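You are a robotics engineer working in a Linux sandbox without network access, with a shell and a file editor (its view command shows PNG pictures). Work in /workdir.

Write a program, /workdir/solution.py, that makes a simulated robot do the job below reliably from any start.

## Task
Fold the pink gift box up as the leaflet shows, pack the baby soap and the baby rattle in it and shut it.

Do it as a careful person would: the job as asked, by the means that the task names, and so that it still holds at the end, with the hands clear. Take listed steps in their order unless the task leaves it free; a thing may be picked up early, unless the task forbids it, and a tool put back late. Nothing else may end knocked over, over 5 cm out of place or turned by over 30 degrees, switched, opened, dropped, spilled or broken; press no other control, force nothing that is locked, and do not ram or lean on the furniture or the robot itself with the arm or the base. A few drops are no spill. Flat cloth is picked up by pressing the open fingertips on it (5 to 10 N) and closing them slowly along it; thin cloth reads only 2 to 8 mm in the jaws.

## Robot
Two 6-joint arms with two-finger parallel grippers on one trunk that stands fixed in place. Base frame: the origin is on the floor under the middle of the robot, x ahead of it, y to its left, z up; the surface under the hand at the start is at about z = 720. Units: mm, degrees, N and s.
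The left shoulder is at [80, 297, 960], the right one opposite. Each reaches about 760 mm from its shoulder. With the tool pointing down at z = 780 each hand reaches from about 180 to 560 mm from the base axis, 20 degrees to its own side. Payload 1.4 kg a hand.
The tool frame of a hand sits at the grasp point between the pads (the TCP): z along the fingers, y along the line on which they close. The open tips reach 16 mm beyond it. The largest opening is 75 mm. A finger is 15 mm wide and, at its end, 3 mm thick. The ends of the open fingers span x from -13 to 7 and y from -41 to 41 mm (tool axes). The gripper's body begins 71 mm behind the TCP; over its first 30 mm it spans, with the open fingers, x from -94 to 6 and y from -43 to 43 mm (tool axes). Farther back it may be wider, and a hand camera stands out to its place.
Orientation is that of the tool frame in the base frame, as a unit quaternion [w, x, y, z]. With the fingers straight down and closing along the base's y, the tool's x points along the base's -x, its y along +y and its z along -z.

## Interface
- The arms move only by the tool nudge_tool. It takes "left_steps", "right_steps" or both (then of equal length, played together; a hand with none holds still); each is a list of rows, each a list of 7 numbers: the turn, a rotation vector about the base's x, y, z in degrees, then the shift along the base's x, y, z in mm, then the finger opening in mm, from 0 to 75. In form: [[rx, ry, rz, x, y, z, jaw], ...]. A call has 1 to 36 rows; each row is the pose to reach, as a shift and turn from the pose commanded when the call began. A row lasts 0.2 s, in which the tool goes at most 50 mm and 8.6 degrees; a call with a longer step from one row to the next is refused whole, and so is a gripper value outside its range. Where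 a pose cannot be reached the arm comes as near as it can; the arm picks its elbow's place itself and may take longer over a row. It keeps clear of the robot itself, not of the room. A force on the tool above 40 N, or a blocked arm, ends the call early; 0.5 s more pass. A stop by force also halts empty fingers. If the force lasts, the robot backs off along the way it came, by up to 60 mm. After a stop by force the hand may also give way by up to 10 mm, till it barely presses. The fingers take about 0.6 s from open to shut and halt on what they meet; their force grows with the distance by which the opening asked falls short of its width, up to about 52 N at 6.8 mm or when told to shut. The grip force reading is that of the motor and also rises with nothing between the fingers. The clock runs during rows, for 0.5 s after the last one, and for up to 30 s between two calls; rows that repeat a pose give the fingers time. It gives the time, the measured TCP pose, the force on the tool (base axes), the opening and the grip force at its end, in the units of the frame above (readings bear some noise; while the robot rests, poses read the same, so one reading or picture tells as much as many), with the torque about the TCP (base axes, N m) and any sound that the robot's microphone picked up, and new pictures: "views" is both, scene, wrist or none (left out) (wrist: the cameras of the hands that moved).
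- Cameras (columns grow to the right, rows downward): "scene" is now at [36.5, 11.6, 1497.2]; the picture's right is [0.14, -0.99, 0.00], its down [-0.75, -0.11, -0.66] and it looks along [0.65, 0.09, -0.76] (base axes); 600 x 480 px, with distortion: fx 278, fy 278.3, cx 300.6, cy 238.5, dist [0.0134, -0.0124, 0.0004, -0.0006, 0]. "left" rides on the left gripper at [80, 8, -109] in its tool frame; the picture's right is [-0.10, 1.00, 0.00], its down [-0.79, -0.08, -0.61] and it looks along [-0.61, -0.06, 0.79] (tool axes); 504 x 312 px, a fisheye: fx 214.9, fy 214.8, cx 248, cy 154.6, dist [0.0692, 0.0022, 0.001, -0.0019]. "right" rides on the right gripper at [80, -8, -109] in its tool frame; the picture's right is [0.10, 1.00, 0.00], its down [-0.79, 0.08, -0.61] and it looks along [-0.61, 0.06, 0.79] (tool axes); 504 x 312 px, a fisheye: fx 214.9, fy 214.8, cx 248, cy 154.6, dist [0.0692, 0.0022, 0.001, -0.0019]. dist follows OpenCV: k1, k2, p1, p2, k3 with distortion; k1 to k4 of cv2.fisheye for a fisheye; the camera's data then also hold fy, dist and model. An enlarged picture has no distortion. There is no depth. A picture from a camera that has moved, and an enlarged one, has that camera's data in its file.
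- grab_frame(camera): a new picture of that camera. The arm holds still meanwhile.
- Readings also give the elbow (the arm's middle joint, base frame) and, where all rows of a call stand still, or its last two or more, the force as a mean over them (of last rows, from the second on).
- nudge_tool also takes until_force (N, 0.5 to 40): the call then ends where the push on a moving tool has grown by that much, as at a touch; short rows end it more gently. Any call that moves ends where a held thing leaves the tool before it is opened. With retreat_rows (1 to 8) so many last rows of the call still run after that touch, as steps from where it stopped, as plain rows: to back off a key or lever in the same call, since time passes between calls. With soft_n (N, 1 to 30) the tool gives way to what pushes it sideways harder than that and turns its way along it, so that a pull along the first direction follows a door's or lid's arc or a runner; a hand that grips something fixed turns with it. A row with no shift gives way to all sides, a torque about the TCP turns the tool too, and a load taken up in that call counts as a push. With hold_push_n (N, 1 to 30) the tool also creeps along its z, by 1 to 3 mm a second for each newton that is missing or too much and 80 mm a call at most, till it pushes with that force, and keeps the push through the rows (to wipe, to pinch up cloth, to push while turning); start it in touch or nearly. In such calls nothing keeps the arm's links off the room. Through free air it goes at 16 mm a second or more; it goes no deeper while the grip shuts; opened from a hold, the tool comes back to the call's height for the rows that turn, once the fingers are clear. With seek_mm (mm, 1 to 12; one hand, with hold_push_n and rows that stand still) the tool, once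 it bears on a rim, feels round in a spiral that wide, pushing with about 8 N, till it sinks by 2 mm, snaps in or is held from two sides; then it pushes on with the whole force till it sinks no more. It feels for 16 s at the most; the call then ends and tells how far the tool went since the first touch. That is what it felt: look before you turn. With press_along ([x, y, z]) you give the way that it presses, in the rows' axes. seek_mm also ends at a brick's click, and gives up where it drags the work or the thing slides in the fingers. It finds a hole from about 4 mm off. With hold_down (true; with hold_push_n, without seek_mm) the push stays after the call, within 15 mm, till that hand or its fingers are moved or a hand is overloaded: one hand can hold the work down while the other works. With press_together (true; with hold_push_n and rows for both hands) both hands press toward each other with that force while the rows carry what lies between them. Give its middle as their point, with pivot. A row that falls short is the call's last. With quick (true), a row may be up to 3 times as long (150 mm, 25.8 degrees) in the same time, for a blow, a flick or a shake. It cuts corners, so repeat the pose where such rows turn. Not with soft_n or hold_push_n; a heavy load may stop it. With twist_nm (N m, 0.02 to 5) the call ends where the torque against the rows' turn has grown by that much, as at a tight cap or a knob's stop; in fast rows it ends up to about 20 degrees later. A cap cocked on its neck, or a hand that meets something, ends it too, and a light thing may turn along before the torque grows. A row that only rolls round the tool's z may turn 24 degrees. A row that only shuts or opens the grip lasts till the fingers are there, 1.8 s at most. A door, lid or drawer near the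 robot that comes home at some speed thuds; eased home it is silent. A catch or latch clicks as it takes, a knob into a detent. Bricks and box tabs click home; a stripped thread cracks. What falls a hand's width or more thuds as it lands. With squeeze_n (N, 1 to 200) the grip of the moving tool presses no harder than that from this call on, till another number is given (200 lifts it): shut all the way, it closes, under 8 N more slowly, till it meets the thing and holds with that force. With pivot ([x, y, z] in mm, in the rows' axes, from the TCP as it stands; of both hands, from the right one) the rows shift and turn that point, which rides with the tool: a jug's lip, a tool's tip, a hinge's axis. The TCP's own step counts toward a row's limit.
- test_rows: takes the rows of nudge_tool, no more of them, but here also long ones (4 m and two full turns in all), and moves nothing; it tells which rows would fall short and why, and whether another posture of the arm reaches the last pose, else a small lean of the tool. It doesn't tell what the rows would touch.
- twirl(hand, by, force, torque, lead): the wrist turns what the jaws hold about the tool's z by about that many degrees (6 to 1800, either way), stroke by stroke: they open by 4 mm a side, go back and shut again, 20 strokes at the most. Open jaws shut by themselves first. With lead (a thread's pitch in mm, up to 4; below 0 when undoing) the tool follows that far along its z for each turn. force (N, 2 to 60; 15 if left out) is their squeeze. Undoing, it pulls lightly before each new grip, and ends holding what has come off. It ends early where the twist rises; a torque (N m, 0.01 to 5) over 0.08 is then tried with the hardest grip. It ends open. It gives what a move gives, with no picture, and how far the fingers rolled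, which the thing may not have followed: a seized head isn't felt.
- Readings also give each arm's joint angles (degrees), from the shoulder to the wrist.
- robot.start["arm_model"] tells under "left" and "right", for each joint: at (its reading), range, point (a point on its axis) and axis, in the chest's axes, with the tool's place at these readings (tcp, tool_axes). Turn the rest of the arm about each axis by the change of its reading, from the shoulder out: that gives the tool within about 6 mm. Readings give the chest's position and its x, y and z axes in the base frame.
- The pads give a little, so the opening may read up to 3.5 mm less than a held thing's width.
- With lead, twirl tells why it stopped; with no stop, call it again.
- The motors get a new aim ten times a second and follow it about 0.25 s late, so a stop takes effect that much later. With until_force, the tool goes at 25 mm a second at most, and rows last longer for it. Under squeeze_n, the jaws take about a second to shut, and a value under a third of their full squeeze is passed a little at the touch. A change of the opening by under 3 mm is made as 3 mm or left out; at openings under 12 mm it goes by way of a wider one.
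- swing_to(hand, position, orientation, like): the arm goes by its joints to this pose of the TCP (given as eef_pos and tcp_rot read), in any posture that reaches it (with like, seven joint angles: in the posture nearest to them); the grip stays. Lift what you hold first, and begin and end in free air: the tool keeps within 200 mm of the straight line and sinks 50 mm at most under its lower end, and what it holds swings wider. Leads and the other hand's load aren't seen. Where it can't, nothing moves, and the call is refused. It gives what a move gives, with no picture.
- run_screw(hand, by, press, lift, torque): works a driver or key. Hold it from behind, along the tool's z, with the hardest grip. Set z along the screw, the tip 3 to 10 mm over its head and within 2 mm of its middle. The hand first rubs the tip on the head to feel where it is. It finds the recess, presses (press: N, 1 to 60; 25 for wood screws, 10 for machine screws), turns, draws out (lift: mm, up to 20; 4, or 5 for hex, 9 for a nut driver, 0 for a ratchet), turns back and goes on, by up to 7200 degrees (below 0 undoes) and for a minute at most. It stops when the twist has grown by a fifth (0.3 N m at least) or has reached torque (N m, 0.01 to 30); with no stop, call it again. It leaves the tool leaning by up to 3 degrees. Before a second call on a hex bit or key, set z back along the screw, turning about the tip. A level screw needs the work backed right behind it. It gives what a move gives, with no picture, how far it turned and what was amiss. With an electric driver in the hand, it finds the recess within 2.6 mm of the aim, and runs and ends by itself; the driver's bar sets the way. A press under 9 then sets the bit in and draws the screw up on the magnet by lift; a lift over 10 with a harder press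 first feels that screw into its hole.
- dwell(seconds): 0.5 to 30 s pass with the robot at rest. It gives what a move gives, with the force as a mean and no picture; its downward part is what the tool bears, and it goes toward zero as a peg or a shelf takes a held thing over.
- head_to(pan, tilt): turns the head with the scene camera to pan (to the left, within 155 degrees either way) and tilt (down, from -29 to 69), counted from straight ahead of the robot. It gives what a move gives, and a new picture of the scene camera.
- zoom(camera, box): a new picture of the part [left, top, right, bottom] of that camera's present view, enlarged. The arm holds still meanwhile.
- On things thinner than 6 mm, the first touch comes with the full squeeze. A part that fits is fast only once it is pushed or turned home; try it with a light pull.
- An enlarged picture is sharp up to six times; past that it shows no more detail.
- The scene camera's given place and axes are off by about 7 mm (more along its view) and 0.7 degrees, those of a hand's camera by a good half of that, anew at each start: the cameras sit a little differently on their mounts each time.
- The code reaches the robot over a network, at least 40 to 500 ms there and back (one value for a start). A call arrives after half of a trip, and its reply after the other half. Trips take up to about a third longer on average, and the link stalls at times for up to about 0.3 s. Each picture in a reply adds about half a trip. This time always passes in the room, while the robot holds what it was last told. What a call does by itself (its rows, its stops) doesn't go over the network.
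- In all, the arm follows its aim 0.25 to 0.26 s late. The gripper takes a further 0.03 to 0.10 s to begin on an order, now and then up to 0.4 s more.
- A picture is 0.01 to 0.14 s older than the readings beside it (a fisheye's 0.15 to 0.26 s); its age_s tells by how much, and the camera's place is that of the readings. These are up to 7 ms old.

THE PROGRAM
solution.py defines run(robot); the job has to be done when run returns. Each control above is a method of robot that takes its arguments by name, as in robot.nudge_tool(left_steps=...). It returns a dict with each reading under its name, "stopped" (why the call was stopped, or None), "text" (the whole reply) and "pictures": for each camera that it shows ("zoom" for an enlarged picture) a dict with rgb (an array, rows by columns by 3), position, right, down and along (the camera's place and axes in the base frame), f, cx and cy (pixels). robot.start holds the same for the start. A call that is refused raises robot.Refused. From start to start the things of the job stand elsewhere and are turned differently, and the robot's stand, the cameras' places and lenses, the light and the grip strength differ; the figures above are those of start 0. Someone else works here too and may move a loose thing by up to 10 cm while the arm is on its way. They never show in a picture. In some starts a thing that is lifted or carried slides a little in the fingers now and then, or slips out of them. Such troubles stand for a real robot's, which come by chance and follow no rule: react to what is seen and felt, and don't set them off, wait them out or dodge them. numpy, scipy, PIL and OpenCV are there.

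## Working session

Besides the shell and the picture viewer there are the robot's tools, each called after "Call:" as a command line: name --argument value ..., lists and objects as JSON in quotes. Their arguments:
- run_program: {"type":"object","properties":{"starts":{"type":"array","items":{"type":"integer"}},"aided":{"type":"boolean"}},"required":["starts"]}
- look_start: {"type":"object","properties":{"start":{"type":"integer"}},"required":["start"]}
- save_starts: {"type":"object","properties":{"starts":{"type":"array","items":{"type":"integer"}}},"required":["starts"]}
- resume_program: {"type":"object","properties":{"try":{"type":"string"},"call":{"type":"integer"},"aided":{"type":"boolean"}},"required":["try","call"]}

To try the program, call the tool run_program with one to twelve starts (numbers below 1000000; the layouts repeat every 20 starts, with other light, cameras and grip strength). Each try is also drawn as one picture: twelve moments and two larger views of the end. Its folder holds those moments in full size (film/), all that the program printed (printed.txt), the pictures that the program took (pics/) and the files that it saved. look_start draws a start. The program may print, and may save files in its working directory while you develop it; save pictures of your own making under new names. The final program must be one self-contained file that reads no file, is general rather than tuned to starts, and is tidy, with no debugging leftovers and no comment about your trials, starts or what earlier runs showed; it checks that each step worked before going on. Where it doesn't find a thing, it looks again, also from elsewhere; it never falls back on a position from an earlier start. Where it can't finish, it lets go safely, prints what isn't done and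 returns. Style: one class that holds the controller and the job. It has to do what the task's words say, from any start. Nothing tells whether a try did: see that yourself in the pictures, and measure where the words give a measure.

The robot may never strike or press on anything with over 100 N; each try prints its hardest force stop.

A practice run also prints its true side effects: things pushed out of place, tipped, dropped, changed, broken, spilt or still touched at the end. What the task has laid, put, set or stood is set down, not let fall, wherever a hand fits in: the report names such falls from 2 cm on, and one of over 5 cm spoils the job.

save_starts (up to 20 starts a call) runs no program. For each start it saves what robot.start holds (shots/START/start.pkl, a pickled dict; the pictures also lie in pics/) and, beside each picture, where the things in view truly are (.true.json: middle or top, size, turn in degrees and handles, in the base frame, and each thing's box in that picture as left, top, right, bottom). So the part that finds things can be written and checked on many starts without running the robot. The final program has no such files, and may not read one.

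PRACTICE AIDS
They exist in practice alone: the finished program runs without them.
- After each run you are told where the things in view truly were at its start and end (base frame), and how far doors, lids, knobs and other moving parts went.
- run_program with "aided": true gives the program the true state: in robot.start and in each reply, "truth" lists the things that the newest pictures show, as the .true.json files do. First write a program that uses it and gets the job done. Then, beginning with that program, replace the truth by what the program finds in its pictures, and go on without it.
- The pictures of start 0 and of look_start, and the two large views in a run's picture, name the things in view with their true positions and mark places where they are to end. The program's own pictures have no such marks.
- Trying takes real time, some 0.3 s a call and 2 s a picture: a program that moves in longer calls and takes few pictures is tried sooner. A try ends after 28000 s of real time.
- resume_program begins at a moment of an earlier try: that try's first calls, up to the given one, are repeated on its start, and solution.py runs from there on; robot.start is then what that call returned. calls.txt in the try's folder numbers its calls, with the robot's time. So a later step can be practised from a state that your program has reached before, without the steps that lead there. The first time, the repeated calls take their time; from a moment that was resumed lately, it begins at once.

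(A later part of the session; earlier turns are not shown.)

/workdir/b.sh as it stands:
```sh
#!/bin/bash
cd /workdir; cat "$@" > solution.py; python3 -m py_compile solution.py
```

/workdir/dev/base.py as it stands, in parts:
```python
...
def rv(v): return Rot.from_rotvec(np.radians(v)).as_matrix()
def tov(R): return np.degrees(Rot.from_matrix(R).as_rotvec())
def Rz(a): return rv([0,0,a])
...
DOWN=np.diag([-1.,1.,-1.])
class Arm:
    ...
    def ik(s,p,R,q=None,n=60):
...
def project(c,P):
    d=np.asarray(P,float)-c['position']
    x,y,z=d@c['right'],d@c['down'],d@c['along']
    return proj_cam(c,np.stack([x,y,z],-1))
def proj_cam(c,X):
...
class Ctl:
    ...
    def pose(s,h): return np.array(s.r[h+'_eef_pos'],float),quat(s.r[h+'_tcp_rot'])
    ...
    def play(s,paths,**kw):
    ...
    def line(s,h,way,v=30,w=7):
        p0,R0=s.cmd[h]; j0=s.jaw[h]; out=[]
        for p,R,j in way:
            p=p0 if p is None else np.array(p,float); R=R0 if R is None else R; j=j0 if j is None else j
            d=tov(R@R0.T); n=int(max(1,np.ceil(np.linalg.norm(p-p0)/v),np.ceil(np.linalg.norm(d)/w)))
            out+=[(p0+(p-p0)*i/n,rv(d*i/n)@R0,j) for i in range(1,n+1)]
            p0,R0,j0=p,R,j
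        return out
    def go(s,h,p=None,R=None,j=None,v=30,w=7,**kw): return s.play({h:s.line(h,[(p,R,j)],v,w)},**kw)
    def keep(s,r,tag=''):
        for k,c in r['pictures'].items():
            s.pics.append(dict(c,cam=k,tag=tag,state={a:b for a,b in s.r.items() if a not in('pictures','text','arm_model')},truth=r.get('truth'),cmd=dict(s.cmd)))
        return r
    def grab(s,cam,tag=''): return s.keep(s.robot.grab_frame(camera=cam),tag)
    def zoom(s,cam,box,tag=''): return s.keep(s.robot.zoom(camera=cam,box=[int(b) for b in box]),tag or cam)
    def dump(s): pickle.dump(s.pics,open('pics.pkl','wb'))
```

```bash
cd /workdir; head -c 1800 runs/003_start0/printed.txt; ls runs/003_start0 ; cat > dev/mont.py <<'E'
import sys,glob,cv2,numpy as np
# usage: mont.py run idx... ; writes pics/m.png
def mont(ims,cols=3,w=500,out='/workdir/pics/m.png',labels=None):
    ims=[cv2.resize(i,(w,int(i.shape[0]*w/i.shape[1])),interpolation=cv2.INTER_AREA if i.shape[1]>w else cv2.INTER_CUBIC) for i in ims]
    rows=[]
    for k in range(0,len(ims),cols):
        h=max(i.shape[0] for i in ims[k:k+cols]); W=np.zeros((h,w*cols,3),np.uint8)
        for j,i in enumerate(ims[k:k+cols]):
            W[:i.shape[0],j*w:(j+1)*w]=i
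            if labels: cv2.putText(W,str(labels[k+j]),(j*w+3,14),0,.5,(0,0,255),1)
        rows.append(W)
    cv2.imwrite(out,np.vstack(rows))
if __name__=='__main__':
    run=sorted(glob.glob('/workdir/runs/*'))[-1] if sys.argv[1]=='l' else glob.glob('/workdir/runs/%03d*'%int(sys.argv[1]))[0]
    cols,w=int(sys.argv[2]),int(sys.argv[3]); fs=sorted(glob.glob(run+'/pics/*.png')); fs=[f for f in fs if '/000_' not in f]
    sel=[]
    for a in sys.argv[4:]:
        if ':' in a: sel+=fs[slice(*[int(x) if x else None for x in a.split(':')])]
        else: sel.append(fs[int(a)])
    sel=sel or fs
    mont([cv2.imread(f) for f in sel],cols,w,labels=[str(fs.index(f))+' '+f.split('/')[-1][:-4] for f in sel]); print(run,len(fs))
E
python3 dev/mont.py l 3 500 7:
```

```text
time_s: 1.9
left_eef_pos: [378.6, 419.4, 946.6]
left_tcp_rot: [-0.003, -0.013, 1.0, 0.007]
left_ft_force: [-3.1, -0.2, -1.1]
left_wrist_torque: [0.02, -0.01, 0.07]
left_opening: 74.9
left_finger_force: 0.0
left_joint angles: [-18.0, 24.7, 0.0, 82.1, 73.2, 90.9, -16.5]
left_elbow: [183.9, 340.1, 1200.0]
right_eef_pos: [328.3, -302.9, 956.5]
right_tcp_rot: [0.003, -0.013, 1.0, -0.001]
right_ft_force: [0.1, 0.1, 1.2]
right_wrist_torque: [-0.06, 0.04, 0.05]
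right_opening: 74.9
right_finger_force: 0.0
right_joint angles: [-0.3, 8.7, 0.0, 100.5, 70.5, 90.1, -1.8]
right_elbow: [120.0, -300.0, 1221.0]
left joints allow a turn about the tool's z of: [100.0, -140.0]
right joints allow a turn about the tool's z of: [120.0, -120.0]
chest position: [0.1, 0.1, 959.9]
chest axes: [[1.0, 0.0001, 0.0], [-0.0001, 1.0, -0.0001], [0.0, 0.0001, 1.0]]
head pan, tilt: [8.0, 49.1]
dict_keys(['stopped', 'text', 'time_s', 'left_eef_pos', 'left_tcp_rot', 'left_ft_force', 'left_wrist_torque', 'left_opening', 'left_finger_force', 'left_joint angles', 'left_elbow', 'right_eef_pos', 'right_tcp_rot', 'right_ft_force', 'right_wrist_torque', 'right_opening', 'right_finger_force', 'right_joint angles', 'right_elbow', "left joints allow a turn about the tool's z of", "right joints allow a turn about the tool's z of", 'chest position', 'chest axes', 'head pan, tilt', 'truth', 'pictures'])
a left t 1.9 p [378.6 419.4 946.6] dp [-1.4 -0.6 -3.4] dR [0.8 0.3 1.5] F [-3.1, -0.2, -1.1] jaw 74.9 q [-18.0, 24.7, 0.0, 82.1, 73.2, 90.9, -16.5] 
a right t 1.9 p [ 328.3 -302.9  956.5] dp [-1.7 -2.9  6.5] dR [-0.1 -0.3  1.5] F [0.1, 0.1, 1.2] jaw 74.9 q [-0.3, 8.7, 0.0, 100.5, 70.5, 90.1, -1.8] 
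b left t 7.1 p [414.6 204.1 902.9] dp [-5.4  4.1  2.9] dR [ 0.3  0.3 -1.3] F [-5.4, 0.9, -0.8] jaw 74.9 q [13.7, 32.7, 0.0, 8calls.txt
film
film.png
pics
pics.pkl
printed.txt
solution.py
/workdir/runs/003_start0 19
```

View /workdir/pics/m.png

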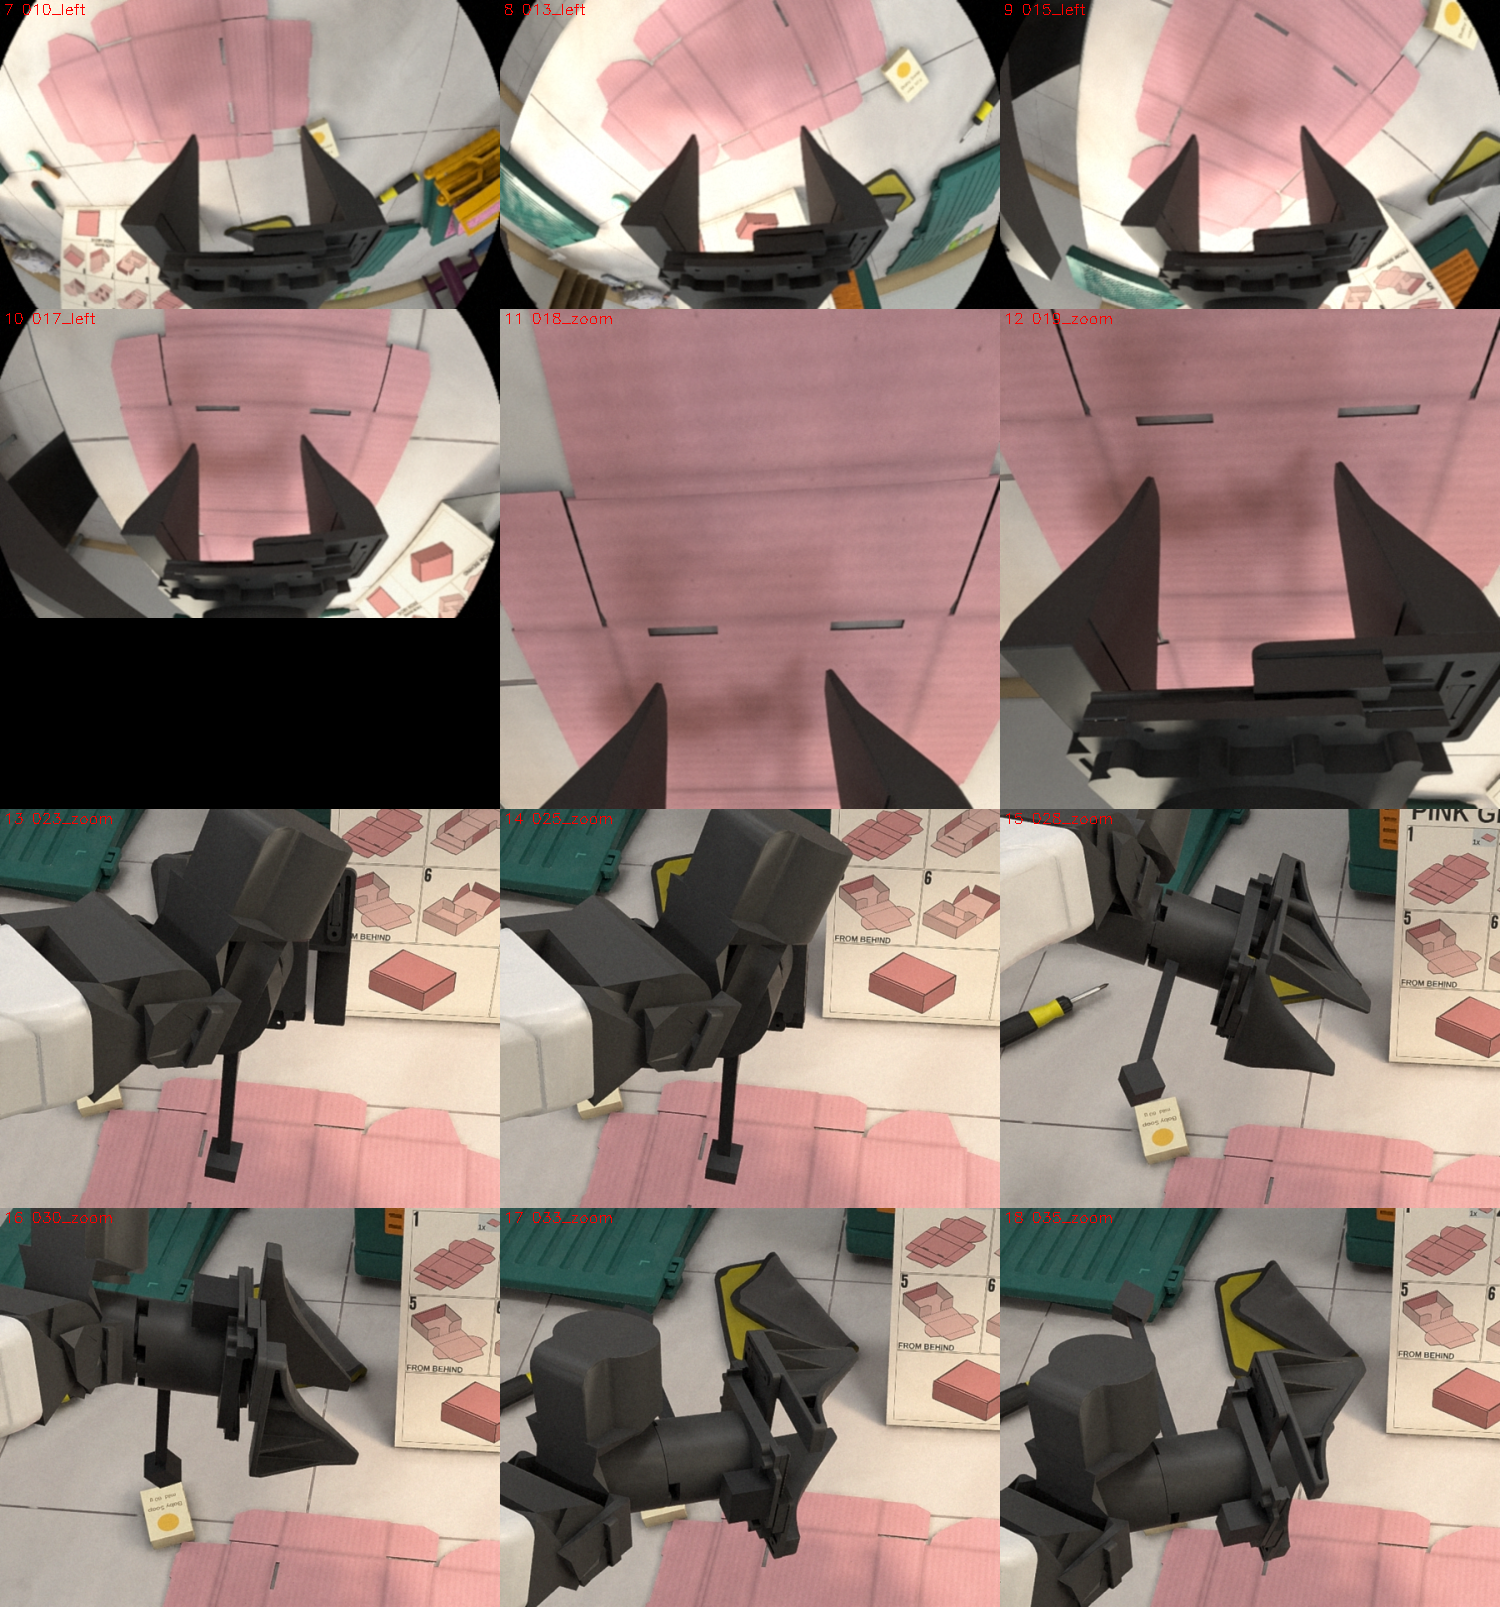

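```bash
cd /workdir; cat > dev/t1.py <<'E'
exec(open('dev/base.py').read())
P=pickle.load(open('runs/003_start0/pics.pkl','rb'))
S=3.0
xs=np.arange(-160,160,1/S); ys=np.arange(-200,310,1/S)
Y,X=np.meshgrid(ys,xs)
W=np.stack([X,Y,0*X+3],-1)@Rz(178.1).T+[429,115,720]
acc=np.zeros(X.shape+(3,));n=np.zeros(X.shape)
for c in P[0:7]:
    uv=project(c,W).astype(np.float32); h,w=c['rgb'].shape[:2]
    ok=(uv[...,0]>1)&(uv[...,0]<w-2)&(uv[...,1]>1)&(uv[...,1]<h-2)
    k=1e-3 if c['cam']=='scene' else 1
    acc+=k*cv2.remap(c['rgb'],uv[...,0],uv[...,1],cv2.INTER_CUBIC)*ok[...,None]; n+=ok*k
im=(acc/np.maximum(n,1e-9)[...,None]).astype(np.uint8)[...,::-1].copy()
for y in range(-200,310,20):
    u=int((y+200)*S); cv2.line(im,(u,0),(u,8),(255,0,0)); cv2.putText(im,str(y),(u-12,20),0,.35,(255,0,0))
for x in range(-160,160,20):
    u=int((x+160)*S); cv2.line(im,(0,u),(8,u),(255,0,0)); cv2.putText(im,str(x),(10,u+4),0,.35,(255,0,0))
cv2.imwrite('pics/m.png',im)
E
python3 dev/t1.py
```

```text
(no output)
```

View /workdir/pics/m.png

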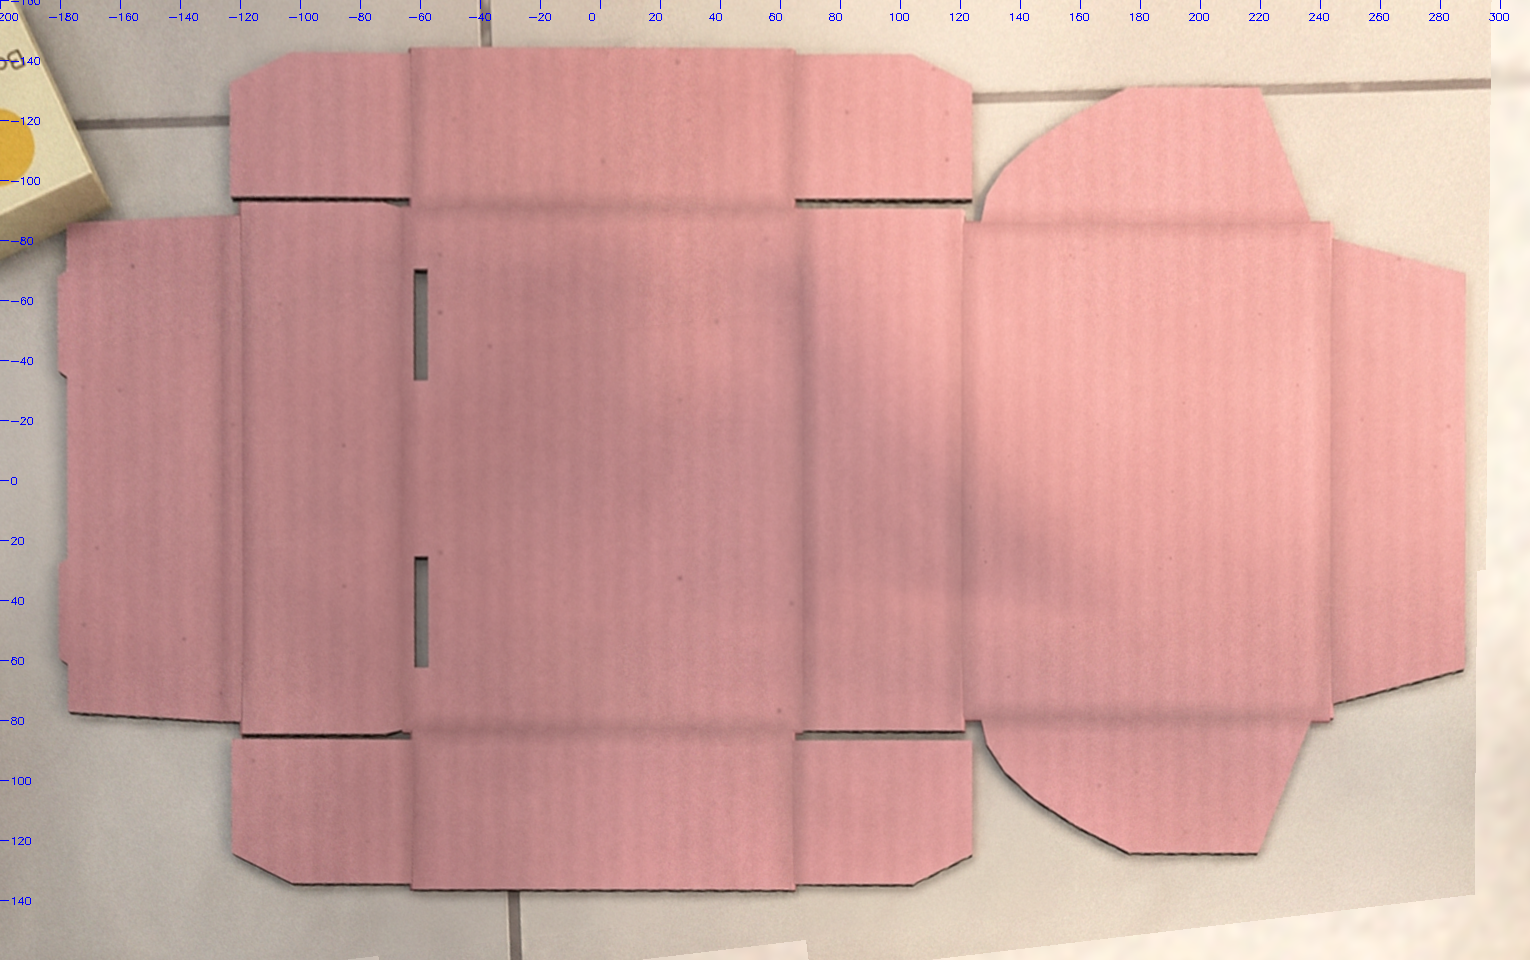

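```bash
cd /workdir; cat > dev/model.py <<'E'
TH=2.8; TABLE=720.
def _mirror(half): return half+[(-x,y) for x,y in half[::-1]]
def _panels():
    P={'base':(None,None,None,[(86.5,-66.7),(86.5,66.7),(-86.5,66.7),(-86.5,-66.7)],[])}
    for k,sx in (('R',1),('L',-1)):
        P['side'+k]=('base',(86.5*sx,0),(0,-sx),[(86.5*sx,-63.6),(139.8*sx,-63.6),(139.8*sx,63.6),(86.5*sx,63.6)],[1])
        for e,sy in (('F',-1),('B',1)):
            P['ear'+e+k]=('side'+k,(0,63.4*sy),(sy,0),[(x*sx,y*sy) for x,y in ((90,63.4),(90,122.4),(128,122.4),(138,103),(138,63.4))],[0,1,2,3])
    P['front']=('base',(0,-66.7),(-1,0),_mirror([(86.6,-66.7),(88.2,-72),(88.2,-119.9)]),[1,3])
    P['top']=('front',(0,-119.9),(-1,0),_mirror([(83.6,-119.9),(83.3,-126.6)]),[])
    P['inner']=('top',(0,-126.6),(-1,0),_mirror([(83.3,-126.6),(80.6,-177.7),(65,-177.7),(63.5,-180.7),(31.5,-180.7),(30,-177.7)]),[0,1,3,5,7,9,10])
    P['back']=('base',(0,66.7),(1,0),_mirror([(86.4,66.7),(86.4,119.8)]),[0,2])
    P['lid']=('back',(0,119.8),(1,0),_mirror([(82.3,119.8),(82.3,242.6)]),[])
    for k,sx in (('R',1),('L',-1)):
        P['wing'+k]=('lid',(82*sx,0),(0,-sx),[(x*sx,y) for x,y in ((82.3,125.7),(91.9,127.4),(101.2,133.3),(109.8,143.3),(118.4,156.5),(127.3,174.5),(127.3,217.4),(82.3,235.2))],[0,1,2,3,4,5,6])
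    P['flap']=('lid',(0,242.6),(1,0),_mirror([(78,242.6),(66.7,286.2)]),[0,1,2])
    return P
PANELS=_panels(); NAMES=list(PANELS)
SLOTS=[[(29.3*s,-62.7),(66*s,-62.7),(66*s,-58),(29.3*s,-58)] for s in (1,-1)]
def frames(ang):
    """Place of each panel in the box frame: flat point -> R @ point + t."""
    F={}
    for n,(par,piv,ax,_,_) in PANELS.items():
        if par is None: F[n]=(np.eye(3),np.zeros(3)); continue
        R=cv2.Rodrigues(np.array([*ax,0.])*np.radians(ang.get(n,0.)))[0]; p=np.array([*piv,TH/2])
        Rp,tp=F[par]; F[n]=(Rp@R,Rp@(p-R@p)+tp)
    return F
def inside(poly,x,y):
    c=np.zeros(x.shape,bool)
    for (x0,y0),(x1,y1) in zip(poly,poly[1:]+poly[:1]):
        if y0!=y1: c^=((y0>y)!=(y1>y))&(x<x0+(y-y0)*(x1-x0)/(y1-y0))
    return c
def _samples(step=4.):
    out=[]
    def add(n,poly,edges,hole=False):
        a=np.array(poly,float); b=np.roll(a,-1,0); sg=np.sign((a[:,0]*b[:,1]-a[:,1]*b[:,0]).sum())*(-1 if hole else 1)
        for i in edges:
            d=b[i]-a[i]; L=np.linalg.norm(d); d/=L; m=max(1,int(L/step))
            for k in range(m): out.append([NAMES.index(n),*(a[i]+d*L*(k+.5)/m),*d,sg*d[1],-sg*d[0]])
    for n,v in PANELS.items(): add(n,v[3],v[4])
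    for s in SLOTS: add('base',s,[0,2],True)
    return np.array(out)
SAMPLES=_samples()
def cast(F,eye,P):
    """Per panel, the ray parameter (1 at P) at which the rays from eye through P meet it; inf where they miss."""
    T=np.full((len(NAMES),len(P)),np.inf)
    for i,n in enumerate(NAMES):
        R,t=F[n]; e=(eye-t)@R; d=(P-eye)@R
        z=TH if e[2]>TH/2 else 0.
        k=(z-e[2])/np.where(abs(d[:,2])<1e-6,1e-6,d[:,2])
        ok=(k>0)&inside(PANELS[n][3],e[0]+k*d[:,0],e[1]+k*d[:,1])
        if n=='base':
            for s in SLOTS: ok&=~inside(s,e[0]+k*d[:,0],e[1]+k*d[:,1])
        T[i,ok]=k[ok]
    return T
def edge_points(F,eye,S=None):
    """Cut edges on the faces turned to the eye: points, tangents, outward normals, facing."""
    S=SAMPLES if S is None else S
    R=np.array([F[n][0] for n in NAMES]); t=np.array([F[n][1] for n in NAMES]); i=S[:,0].astype(int)
    up=np.einsum('ij,ij->i',eye-t,R[:,:,2])>TH/2
    p=np.c_[S[:,1:3],TH*up[i]]
    P=np.einsum('nij,nj->ni',R[i],p)+t[i]
    return P,np.einsum('nij,nj->ni',R[i][:,:,:2],S[:,3:5]),np.einsum('nij,nj->ni',R[i][:,:,:2],S[:,5:7]),R[i][:,:,2],p
def magenta(rgb):
    f=rgb.astype(np.float32)
    return f[...,0]+f[...,2]-2*f[...,1]
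E
cat > dev/fit0.py <<'E'
def cam_in(c,R,t):
    """camera c expressed in the frame (R,t)"""
    d=dict(c); d['position']=(c['position']-t)@R
    for k in ('right','down','along'): d[k]=c[k]@R
    return d
def cam_axes(c):
    U,_,V=np.linalg.svd(np.array([c['right'],c['down'],c['along']]).T); return U@V
def fit_cam(c,Rc,pc,ang={},only=None,radii=(24,16,10,6,4,3,2),draw=None):
    """refine camera pose (Rc,pc in box frame) on the cut edges"""
    M=cv2.GaussianBlur(magenta(c['rgb']),(0,0),0.8); h,w=M.shape
    V=c['rgb'].max(2); dark=cv2.dilate(cv2.morphologyEx((V<85).astype(np.uint8),cv2.MORPH_OPEN,np.ones((5,5),np.uint8)),np.ones((7,7),np.uint8))
    pink=np.percentile(M[M>25],60) if (M>25).sum()>100 else 50
    F=frames(ang); S=SAMPLES if only is None else SAMPLES[np.isin(SAMPLES[:,0],[NAMES.index(n) for n in only])]
    for rad in radii:
        P,T,N,Z,_=edge_points(F,pc,S)
        vis=cast(F,pc,P).min(0)>0.97
        f=lambda X:proj_cam(c,(X-pc)@Rc)
        uv=f(P); tn=f(P+T)-uv; on=f(P+N)-uv; n=np.c_[tn[:,1],-tn[:,0]]; n/=np.linalg.norm(n,axis=1)[:,None]+1e-9; n*=np.sign((n*on).sum(1))[:,None]
        vis&=(((P-pc)@Rc)[:,2]>10)&(uv[:,0]>3)&(uv[:,0]<w-4)&(uv[:,1]>3)&(uv[:,1]<h-4)
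        if rad>6: vis&=np.isinf(cast(F,pc,P+N*8).min(0))
        P,uv,n=P[vis],uv[vis],n[vis]
        s=np.arange(-rad-1.5,rad+1.51,.5); g=(uv[:,None]+n[:,None]*s[None,:,None]).astype(np.float32)
        pr=cv2.remap(M,g[...,0],g[...,1],cv2.INTER_LINEAR,borderMode=cv2.BORDER_REPLICATE); dk=cv2.remap(dark,g[...,0],g[...,1],cv2.INTER_NEAREST,borderValue=1)
        d=(pr[:,:-4]-pr[:,4:])*(dk[:,2:-2]==0); ss=s[2:-2]
        k=(d*(1-.5*(ss/(rad+1))**2)).argmax(1); k=np.clip(k,1,len(ss)-2); I=np.arange(len(k))
        a,b,e=d[I,k-1],d[I,k],d[I,k+1]; off=ss[k]+.5*np.clip(.5*(a-e)/np.minimum(a-2*b+e,-1e-6),-1,1)
        ok=(b>.18*pink)&(a>0)&(e>0)
        P,n,tg=P[ok],n[ok],(uv+n*off[:,None])[ok]
        for it in range(4):
            X=(P-pc)@Rc; r=((proj_cam(c,X)-tg)*n).sum(1)
            J=np.empty((len(r),6))
            for j in range(3):
                e=np.eye(3)[j]
                J[:,j]=((proj_cam(c,X-e*.01)-tg)*n).sum(1)/.01-r/.01
                J[:,3+j]=((proj_cam(c,X-np.cross(e*1e-4,X))-tg)*n).sum(1)/1e-4-r/1e-4
            sc=max(.4,rad/4); W=1/(1+(r/sc)**2)/sc**2
            H=J.T@(J*W[:,None]); dx=-np.linalg.solve(H+np.diag([.01]*3+[200]*3),J.T@(W*r))
            pc=pc+Rc@dx[:3]; Rc=Rc@cv2.Rodrigues(dx[3:])[0]
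    if draw is not None:
        im=cv2.resize(c['rgb'][...,::-1],None,fx=2,fy=2,interpolation=cv2.INTER_CUBIC)
        for p in proj_cam(c,(P-pc)@Rc): cv2.circle(im,tuple(int(x) for x in p*2+1),1,(255,0,0),-1)
        draw.append(im)
    return Rc,pc,dict(n=len(r),rms=float(np.median(abs(r))),cov=np.linalg.inv(H+1e-9*np.eye(6)),r=r,P=P)
E
cat > dev/t2.py <<'E'
for f in ('base','model','fit0'): exec(open(f'dev/{f}.py').read())
import sys; sys.path.insert(0,'dev'); from mont import mont
PP=pickle.load(open('runs/003_start0/pics.pkl','rb'))
Rb,tb=Rz(178.1),np.array([429,115,720.])
D=[]
for c in PP[0:1]+PP[7:13]:
    cb=cam_in(c,Rb,tb); R0=cam_axes(cb)
    t0=time.time();Rc,pc,i=fit_cam(c,R0,cb['position'],draw=D)
    p=np.array(c['state']['left_eef_pos']); pt=Rb@(Rc@R0.T@((p-tb)@Rb-cb['position'])+pc)+tb
    print(c['cam'],'dcam',Rb@(pc-cb['position']),'drot',Rb@tov(Rc@R0.T),'dtcp',pt-p,i['n'],round(i['rms'],2),np.sqrt(np.diag(i['cov']))[:3],time.time()-t0)
mont(D[1:5],2,750)
E
python3 dev/t2.py
```

```text
scene dcam [-7.   4.4 -4.9] drot [-0.3 -0.3 -0. ] dtcp [-4.2  1.6 -5.2] 392 0.22 [2.7 2.1 0.6] 0.07784080505371094
left dcam [-6.4  6.4  3.5] drot [-0.4 -1.  -0.8] dtcp [-4.6  4.4  4.9] 368 0.31 [0.4 0.5 0.2] 0.05118966102600098
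left dcam [-9.3  3.9  0.1] drot [-0.9 -1.6  1.8] dtcp [-5.   4.4  2.7] 315 0.25 [0.5 0.6 0.2] 0.050260066986083984
left dcam [-10.1   5.6   5.6] drot [-0.   0.3  2.6] dtcp [-7.6  7.   5.5] 284 0.18 [0.4 0.3 0.1] 0.048476457595825195
left dcam [-9.3  4.3  4.1] drot [-0.   0.7  2.6] dtcp [-7.2  3.7  4.3] 172 0.24 [0.4 0.3 0.1] 0.054563045501708984
zoom dcam [-3.   5.   2.7] drot [-0.3  0.4  0.5] dtcp [-3.1  4.4  3.1] 139 0.27 [0.2 0.2 0.1] 0.0513148307800293
zoom dcam [-2.3  4.7  2.7] drot [-0.3  0.1  0.1] dtcp [-2.4  4.2  3. ] 90 0.17 [0.3 0.2 0.1] 0.044527530670166016
```

View /workdir/pics/m.png

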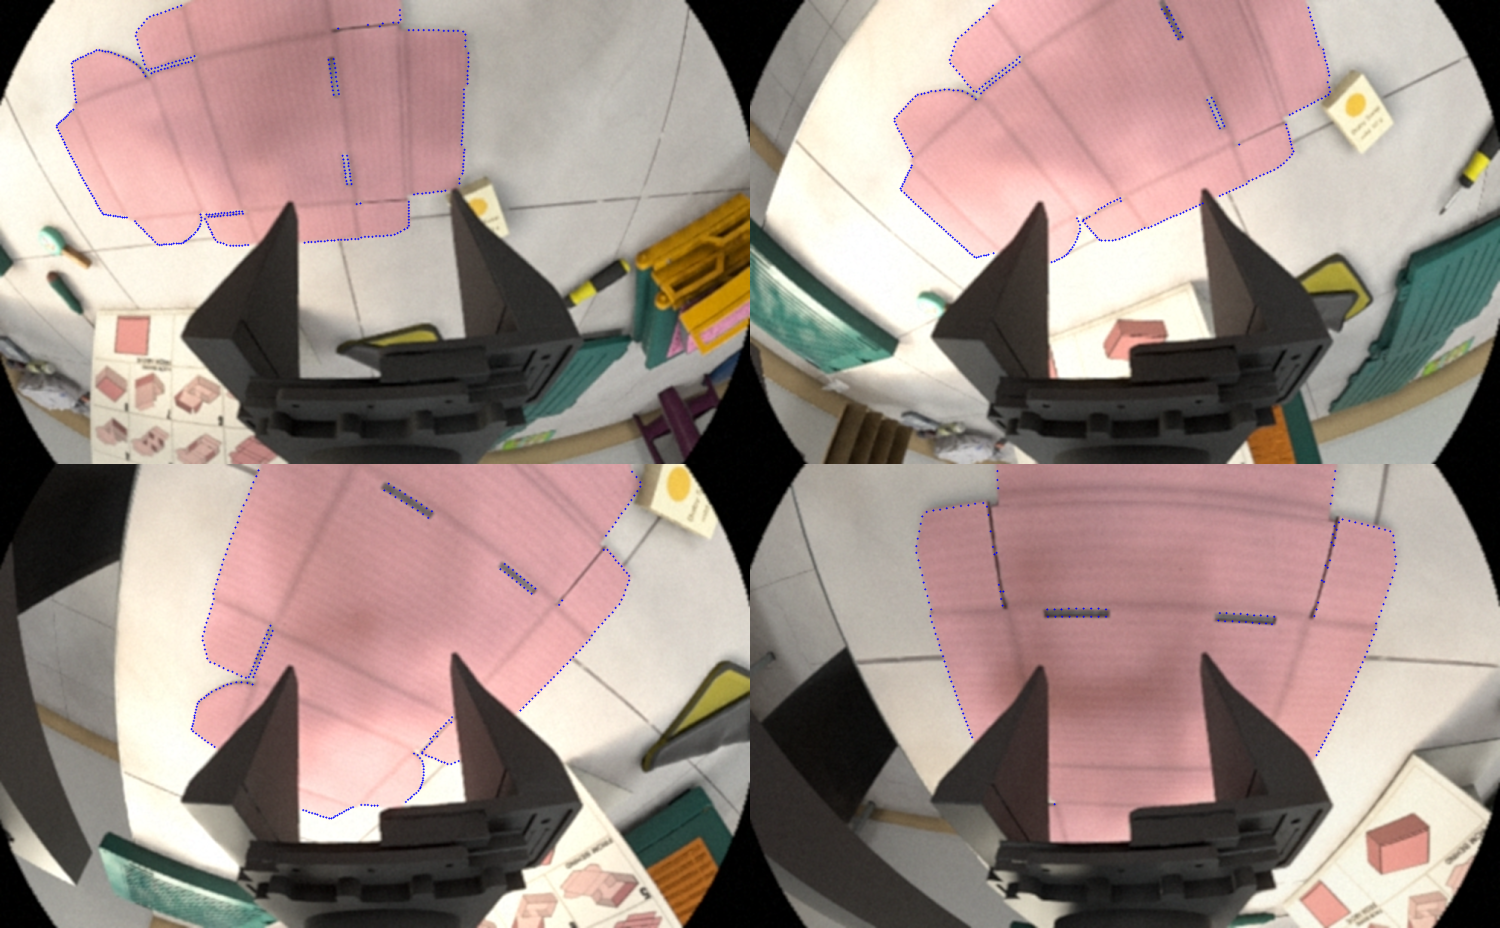

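```bash
cd /workdir; cat > dev/e2.py <<'E'
def run(robot):
    s=Ctl(robot); rng=np.random.default_rng(1)
    A={h:Arm(robot.start['arm_model'][h]) for h in s.cmd}
    s.play({'left':s.line('left',[([330,420,950],DOWN,75)]),'right':s.line('right',[([300,-350,950],DOWN,75)])})
    s.keep(robot.head_to(pan=5,tilt=60)); c=s.pics[-1]
    b=[t for t in robot.start['truth'] if t['name']=='pink gift box'][0]
    B=np.array(b['centre'])
    if B[0]>420:
        p=np.array([330,60,980.]); d=p-c['position']; d[1]=0; d/=np.linalg.norm(d); z=np.array([0,-1,0.])
        for R,j in ((np.c_[np.cross(-d,z),-d,z],0),(np.c_[d,np.cross(z,d),z],75),(np.c_[d,np.cross(z,d),z],0)):
            print(A['left'].ik(p,R))
            s.go('left',p,R,j); robot.dwell(seconds=.7); s.r=robot.dwell(seconds=.5)
            pp,RR=s.pose('left'); u,v=project(c,pp-RR[:,2]*70); s.zoom('scene',[u-80,v-64,u+80,v+64],'grip')
            u,v=project(c,pp-RR[:,2]*10); s.zoom('scene',[u-30,v-24,u+30,v+24],'grip')
        s.go('left',[330,420,950],DOWN,75)
    for h,sg in (('left',1),('right',-1)):
        k=0
        while k<18:
            p=np.array([B[0]+rng.uniform(-80,90),B[1]-50+rng.uniform(-100,100)+sg*50,rng.uniform(790,880)])
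            az=np.degrees(np.arctan2(p[1]-300*sg,p[0]-60))
            t=rng.normal(0,20,2)
            if np.linalg.norm(t)>40: continue
            R=rv([*t,0])@Rz(az+rng.uniform(-90,90))@DOWN
            q,e=A[h].ik(p,R)
            if e>.5 or (np.minimum(q-A[h].rng[:,0],A[h].rng[:,1]-q)<8).any(): continue
            k+=1
            s.play({h:s.line(h,[(p,R,75 if k%3 else 0)]+[(None,None,None)]*3)})
            s.grab(h,'cal')
            if k%6==0: s.zoom(h,[52,0,452,248],'calz')
        s.go(h,[300,380*sg,950],DOWN,75)
    s.pics.append(robot.start['arm_model']); s.dump()
E
./b.sh dev/base.py dev/e2.py
```

```text
(no output)
```

Call:
run_program --starts '[0,3]' --aided true

```text
start 0: the program ran to its end; ended at 152 s after 98 calls; force stops 0; side effects: none; picture: runs/004_start0/film.png
truly, at the start (base frame, mm): pink gift box middle [429.0, 115.0, 721.0], turned 178.0 degrees; baby soap middle [547.0, 313.0, 729.0], turned 113.0 degrees; pink gift box inside top [429.0, 113.0, 723.0], turned 178.0 degrees; baby rattle middle [533.0, -309.0, 729.0], turned 130.0 degrees; pink gift box inner wall middle [434.0, 268.0, 721.0], turned to -0.0 degrees (shut 90.0, open 0.0); pink gift box wall top middle [433.0, 238.0, 721.0], turned to -0.0 degrees (shut 90.0, open 0.0); pink gift box front wall middle [432.0, 208.0, 721.0], turned to -0.0 degrees (shut 90.0, open 0.0); pink gift box right front ear middle [319.0, 211.0, 721.0], turned to -0.0 degrees (shut 90.0, open 0.0); pink gift box left front ear middle [545.0, 204.0, 721.0], turned to -0.0 degrees (shut 90.0, open 0.0); pink gift box right side middle [316.0, 119.0, 721.0], turned to -0.0 degrees (shut 90.0, open 0.0); pink gift box left side middle [542.0, 112.0,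 721.0], turned to -0.0 degrees (shut 90.0, open 0.0); pink gift box back wall middle [426.0, 22.0, 721.0], turned to -0.0 degrees (shut 90.0, open 0.0); pink gift box right back ear middle [313.0, 26.0, 721.0], turned to 0.0 degrees (shut 90.0, open 0.0); pink gift box left back ear middle [539.0, 19.0, 721.0], turned to 0.0 degrees (shut 90.0, open 0.0); pink gift box lid middle [423.0, -66.0, 721.0], turned to -0.0 degrees (shut 90.0, open 0.0); pink gift box right lid wing middle [321.0, -66.0, 721.0], turned to 0.0 degrees (shut 90.0, open 0.0)
truly, at the end (base frame, mm): pink gift box middle [429.0, 115.0, 721.0], turned 178.0 degrees; baby soap middle [547.0, 313.0, 729.0], turned 113.0 degrees; pink gift box inside top [429.0, 113.0, 723.0], turned 178.0 degrees; baby rattle middle [533.0, -309.0, 729.0], turned 130.0 degrees; pink gift box lid flap middle [420.0, -149.0, 721.0], turned to 0.0 degrees (shut 90.0, open 0.0); pink gift box right front ear middle [319.0, 211.0, 721.0], turned to -0.0 degrees (shut 90.0, open 0.0); pink gift box inner wall middle [434.0, 268.0, 721.0], turned to -0.0 degrees (shut 90.0, open 0.0); pink gift box wall top middle [433.0, 238.0, 721.0], turned to -0.0 degrees (shut 90.0, open 0.0); pink gift box front wall middle [432.0, 208.0, 721.0], turned to -0.0 degrees (shut 90.0, open 0.0); pink gift box right lid wing middle [321.0, -66.0, 721.0], turned to 0.0 degrees (shut 90.0, open 0.0); screwdriver middle [680.0, -419.0, 731.0], turned 84.0 degrees; pink gift box lid middle [423.0, -66.0, 721.0], turned to -0.0 degrees (shut 90.0, open 0.0); pink gift box right side middle [316.0, 119.0, 721.0], turned to -0.0 degrees (shut 90.0, open 0.0); cabinet top panel middle [334.0, -765.0, 740.0], turned -94.0 degrees; pink gift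 box left lid wing middle [524.0, -72.0, 721.0], turned to 0.0 degrees (shut 90.0, open 0.0); right pink door pivot pin middle [508.0, 749.0, 866.0], slid to -0.0 (shut 0.0, open 8.0)
truly, parts that move: pink gift box inner wall turns from 90 (shut) to 0 (open) degrees: -0 at the start, -0 to -0 on the way, -0 at the end; pink gift box wall top turns from 90 (shut) to 0 (open) degrees: -0 at the start, -0 to -0 on the way, -0 at the end; pink gift box front wall turns from 90 (shut) to 0 (open) degrees: -0 at the start, -0 to -0 on the way, -0 at the end; pink gift box right front ear turns from 90 (shut) to 0 (open) degrees: -0 at the start, -0 to -0 on the way, -0 at the end; pink gift box left front ear turns from 90 (shut) to 0 (open) degrees: -0 at the start, -0 to -0 on the way, -0 at the end; pink gift box right side turns from 90 (shut) to 0 (open) degrees: -0 at the start, -0 to -0 on the way, -0 at the end; pink gift box left side turns from 90 (shut) to 0 (open) degrees: -0 at the start, -0 to -0 on the way, -0 at the end; pink gift box back wall turns from 90 (shut) to 0 (open) degrees: -0 at the start, -0 to -0 on the way, -0 at the end
(array([ 12.3,  54.9, 161.1, -88. ,   3.6, 118. ]), np.float64(336.9514456040116))
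(array([ 16.6,   3.9, 154.5, -68.4,  16.6, -31.3]), np.float64(0.0030705060812011705))
(array([ 16.6,   3.9, 154.5, -68.4,  16.6, -31.3]), np.float64(0.0030705060812011705))

start 3: the program ran to its end; ended at 149 s after 98 calls; force stops 0; side effects: none; picture: runs/004_start3/film.png
truly, at the start (base frame, mm): pink gift box middle [440.0, 99.0, 721.0], turned -179.0 degrees; baby soap middle [569.0, 346.0, 729.0], turned -48.0 degrees; pink gift box inside top [440.0, 97.0, 723.0], turned -179.0 degrees; baby rattle middle [534.0, -269.0, 729.0], turned -54.0 degrees; pink gift box right lid wing middle [341.0, -87.0, 721.0], turned to 0.0 degrees (shut 90.0, open 0.0); pink gift box right back ear middle [328.0, 5.0, 721.0], turned to 0.0 degrees (shut 90.0, open 0.0); pink gift box lid middle [442.0, -82.0, 721.0], turned to -0.0 degrees (shut 90.0, open 0.0); pink gift box lid flap middle [443.0, -166.0, 721.0], turned to 0.0 degrees (shut 90.0, open 0.0); pink gift box back wall middle [441.0, 6.0, 721.0], turned to -0.0 degrees (shut 90.0, open 0.0); pink gift box right side middle [326.0, 97.0, 721.0], turned to -0.0 degrees (shut 90.0, open 0.0); pink gift box right front ear middle [325.0, 190.0, 721.0], turned to -0.0 degrees (shut 90.0, open 0.0); pink gift box left lid wing middle [544.0, -84.0, 721.0], turned to 0.0 degrees (shut 90.0, open 0.0); pink gift box inner wall middle [437.0, 252.0, 721.0], turned to -0.0 degrees (shut 90.0, open 0.0); pink gift box wall top middle [438.0, 222.0, 721.0], turned to -0.0 degrees (shut 90.0, open 0.0); pink gift box front wall middle [438.0, 192.0, 721.0], turned to -0.0 degrees (shut 90.0, open 0.0); pink gift box left back ear middle [554.0, 8.0, 721.0], turned to 0.0 degrees (shut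 90.0, open 0.0)
truly, at the end (base frame, mm): pink gift box middle [440.0, 99.0, 721.0], turned -179.0 degrees; baby soap middle [569.0, 346.0, 729.0], turned -48.0 degrees; pink gift box inside top [440.0, 97.0, 723.0], turned -179.0 degrees; baby rattle middle [534.0, -269.0, 729.0], turned -54.0 degrees; pink gift box lid flap middle [443.0, -166.0, 721.0], turned to 0.0 degrees (shut 90.0, open 0.0); pink gift box right lid wing middle [341.0, -87.0, 721.0], turned to 0.0 degrees (shut 90.0, open 0.0); cabinet top panel middle [334.0, -715.0, 740.0], turned -94.0 degrees; pink gift box lid middle [442.0, -82.0, 721.0], turned to -0.0 degrees (shut 90.0, open 0.0); screwdriver middle [680.0, -368.0, 731.0], turned 84.0 degrees; pink gift box right front ear middle [325.0, 190.0, 721.0], turned to -0.0 degrees (shut 90.0, open 0.0); pink gift box inner wall middle [437.0, 252.0, 721.0], turned to -0.0 degrees (shut 90.0, open 0.0); pink gift box wall top middle [438.0, 222.0, 721.0], turned to -0.0 degrees (shut 90.0, open 0.0); pink gift box left lid wing middle [544.0, -84.0, 721.0], turned to 0.0 degrees (shut 90.0, open 0.0); pink gift box right back ear middle [328.0, 5.0, 721.0], turned to 0.0 degrees (shut 90.0, open 0.0)
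truly, parts that move: pink gift box right lid wing turns from 90 (shut) to 0 (open) degrees: 0 at the start, 0 to 0 on the way, 0 at the end; pink gift box right back ear turns from 90 (shut) to 0 (open) degrees: 0 at the start, 0 to 0 on the way, 0 at the end; pink gift box lid turns from 90 (shut) to 0 (open) degrees: -0 at the start, -0 to -0 on the way, -0 at the end; pink gift box lid flap turns from 90 (shut) to 0 (open) degrees: 0 at the start, 0 to 0 on the way, 0 at the end; pink gift box back wall turns from 90 (shut) to 0 (open) degrees: -0 at the start, -0 to -0 on the way, -0 at the end; pink gift box right side turns from 90 (shut) to 0 (open) degrees: -0 at the start, -0 to -0 on the way, -0 at the end; pink gift box right front ear turns from 90 (shut) to 0 (open) degrees: -0 at the start, -0 to -0 on the way, -0 at the end; pink gift box left lid wing turns from 90 (shut) to 0 (open) degrees: 0 at the start, 0 to 0 on the way, 0 at the end
(array([ 12.3,  55. , 161.1, -88. ,   3.6, 118. ]), np.float64(336.83519978830054))
(array([ 16.6,   4. , 154.5, -68.4,  16.6, -31.3]), np.float64(0.004305319471357326))
(array([ 16.6,   4. , 154.5, -68.4,  16.6, -31.3]), np.float64(0.004305319471357326))
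```

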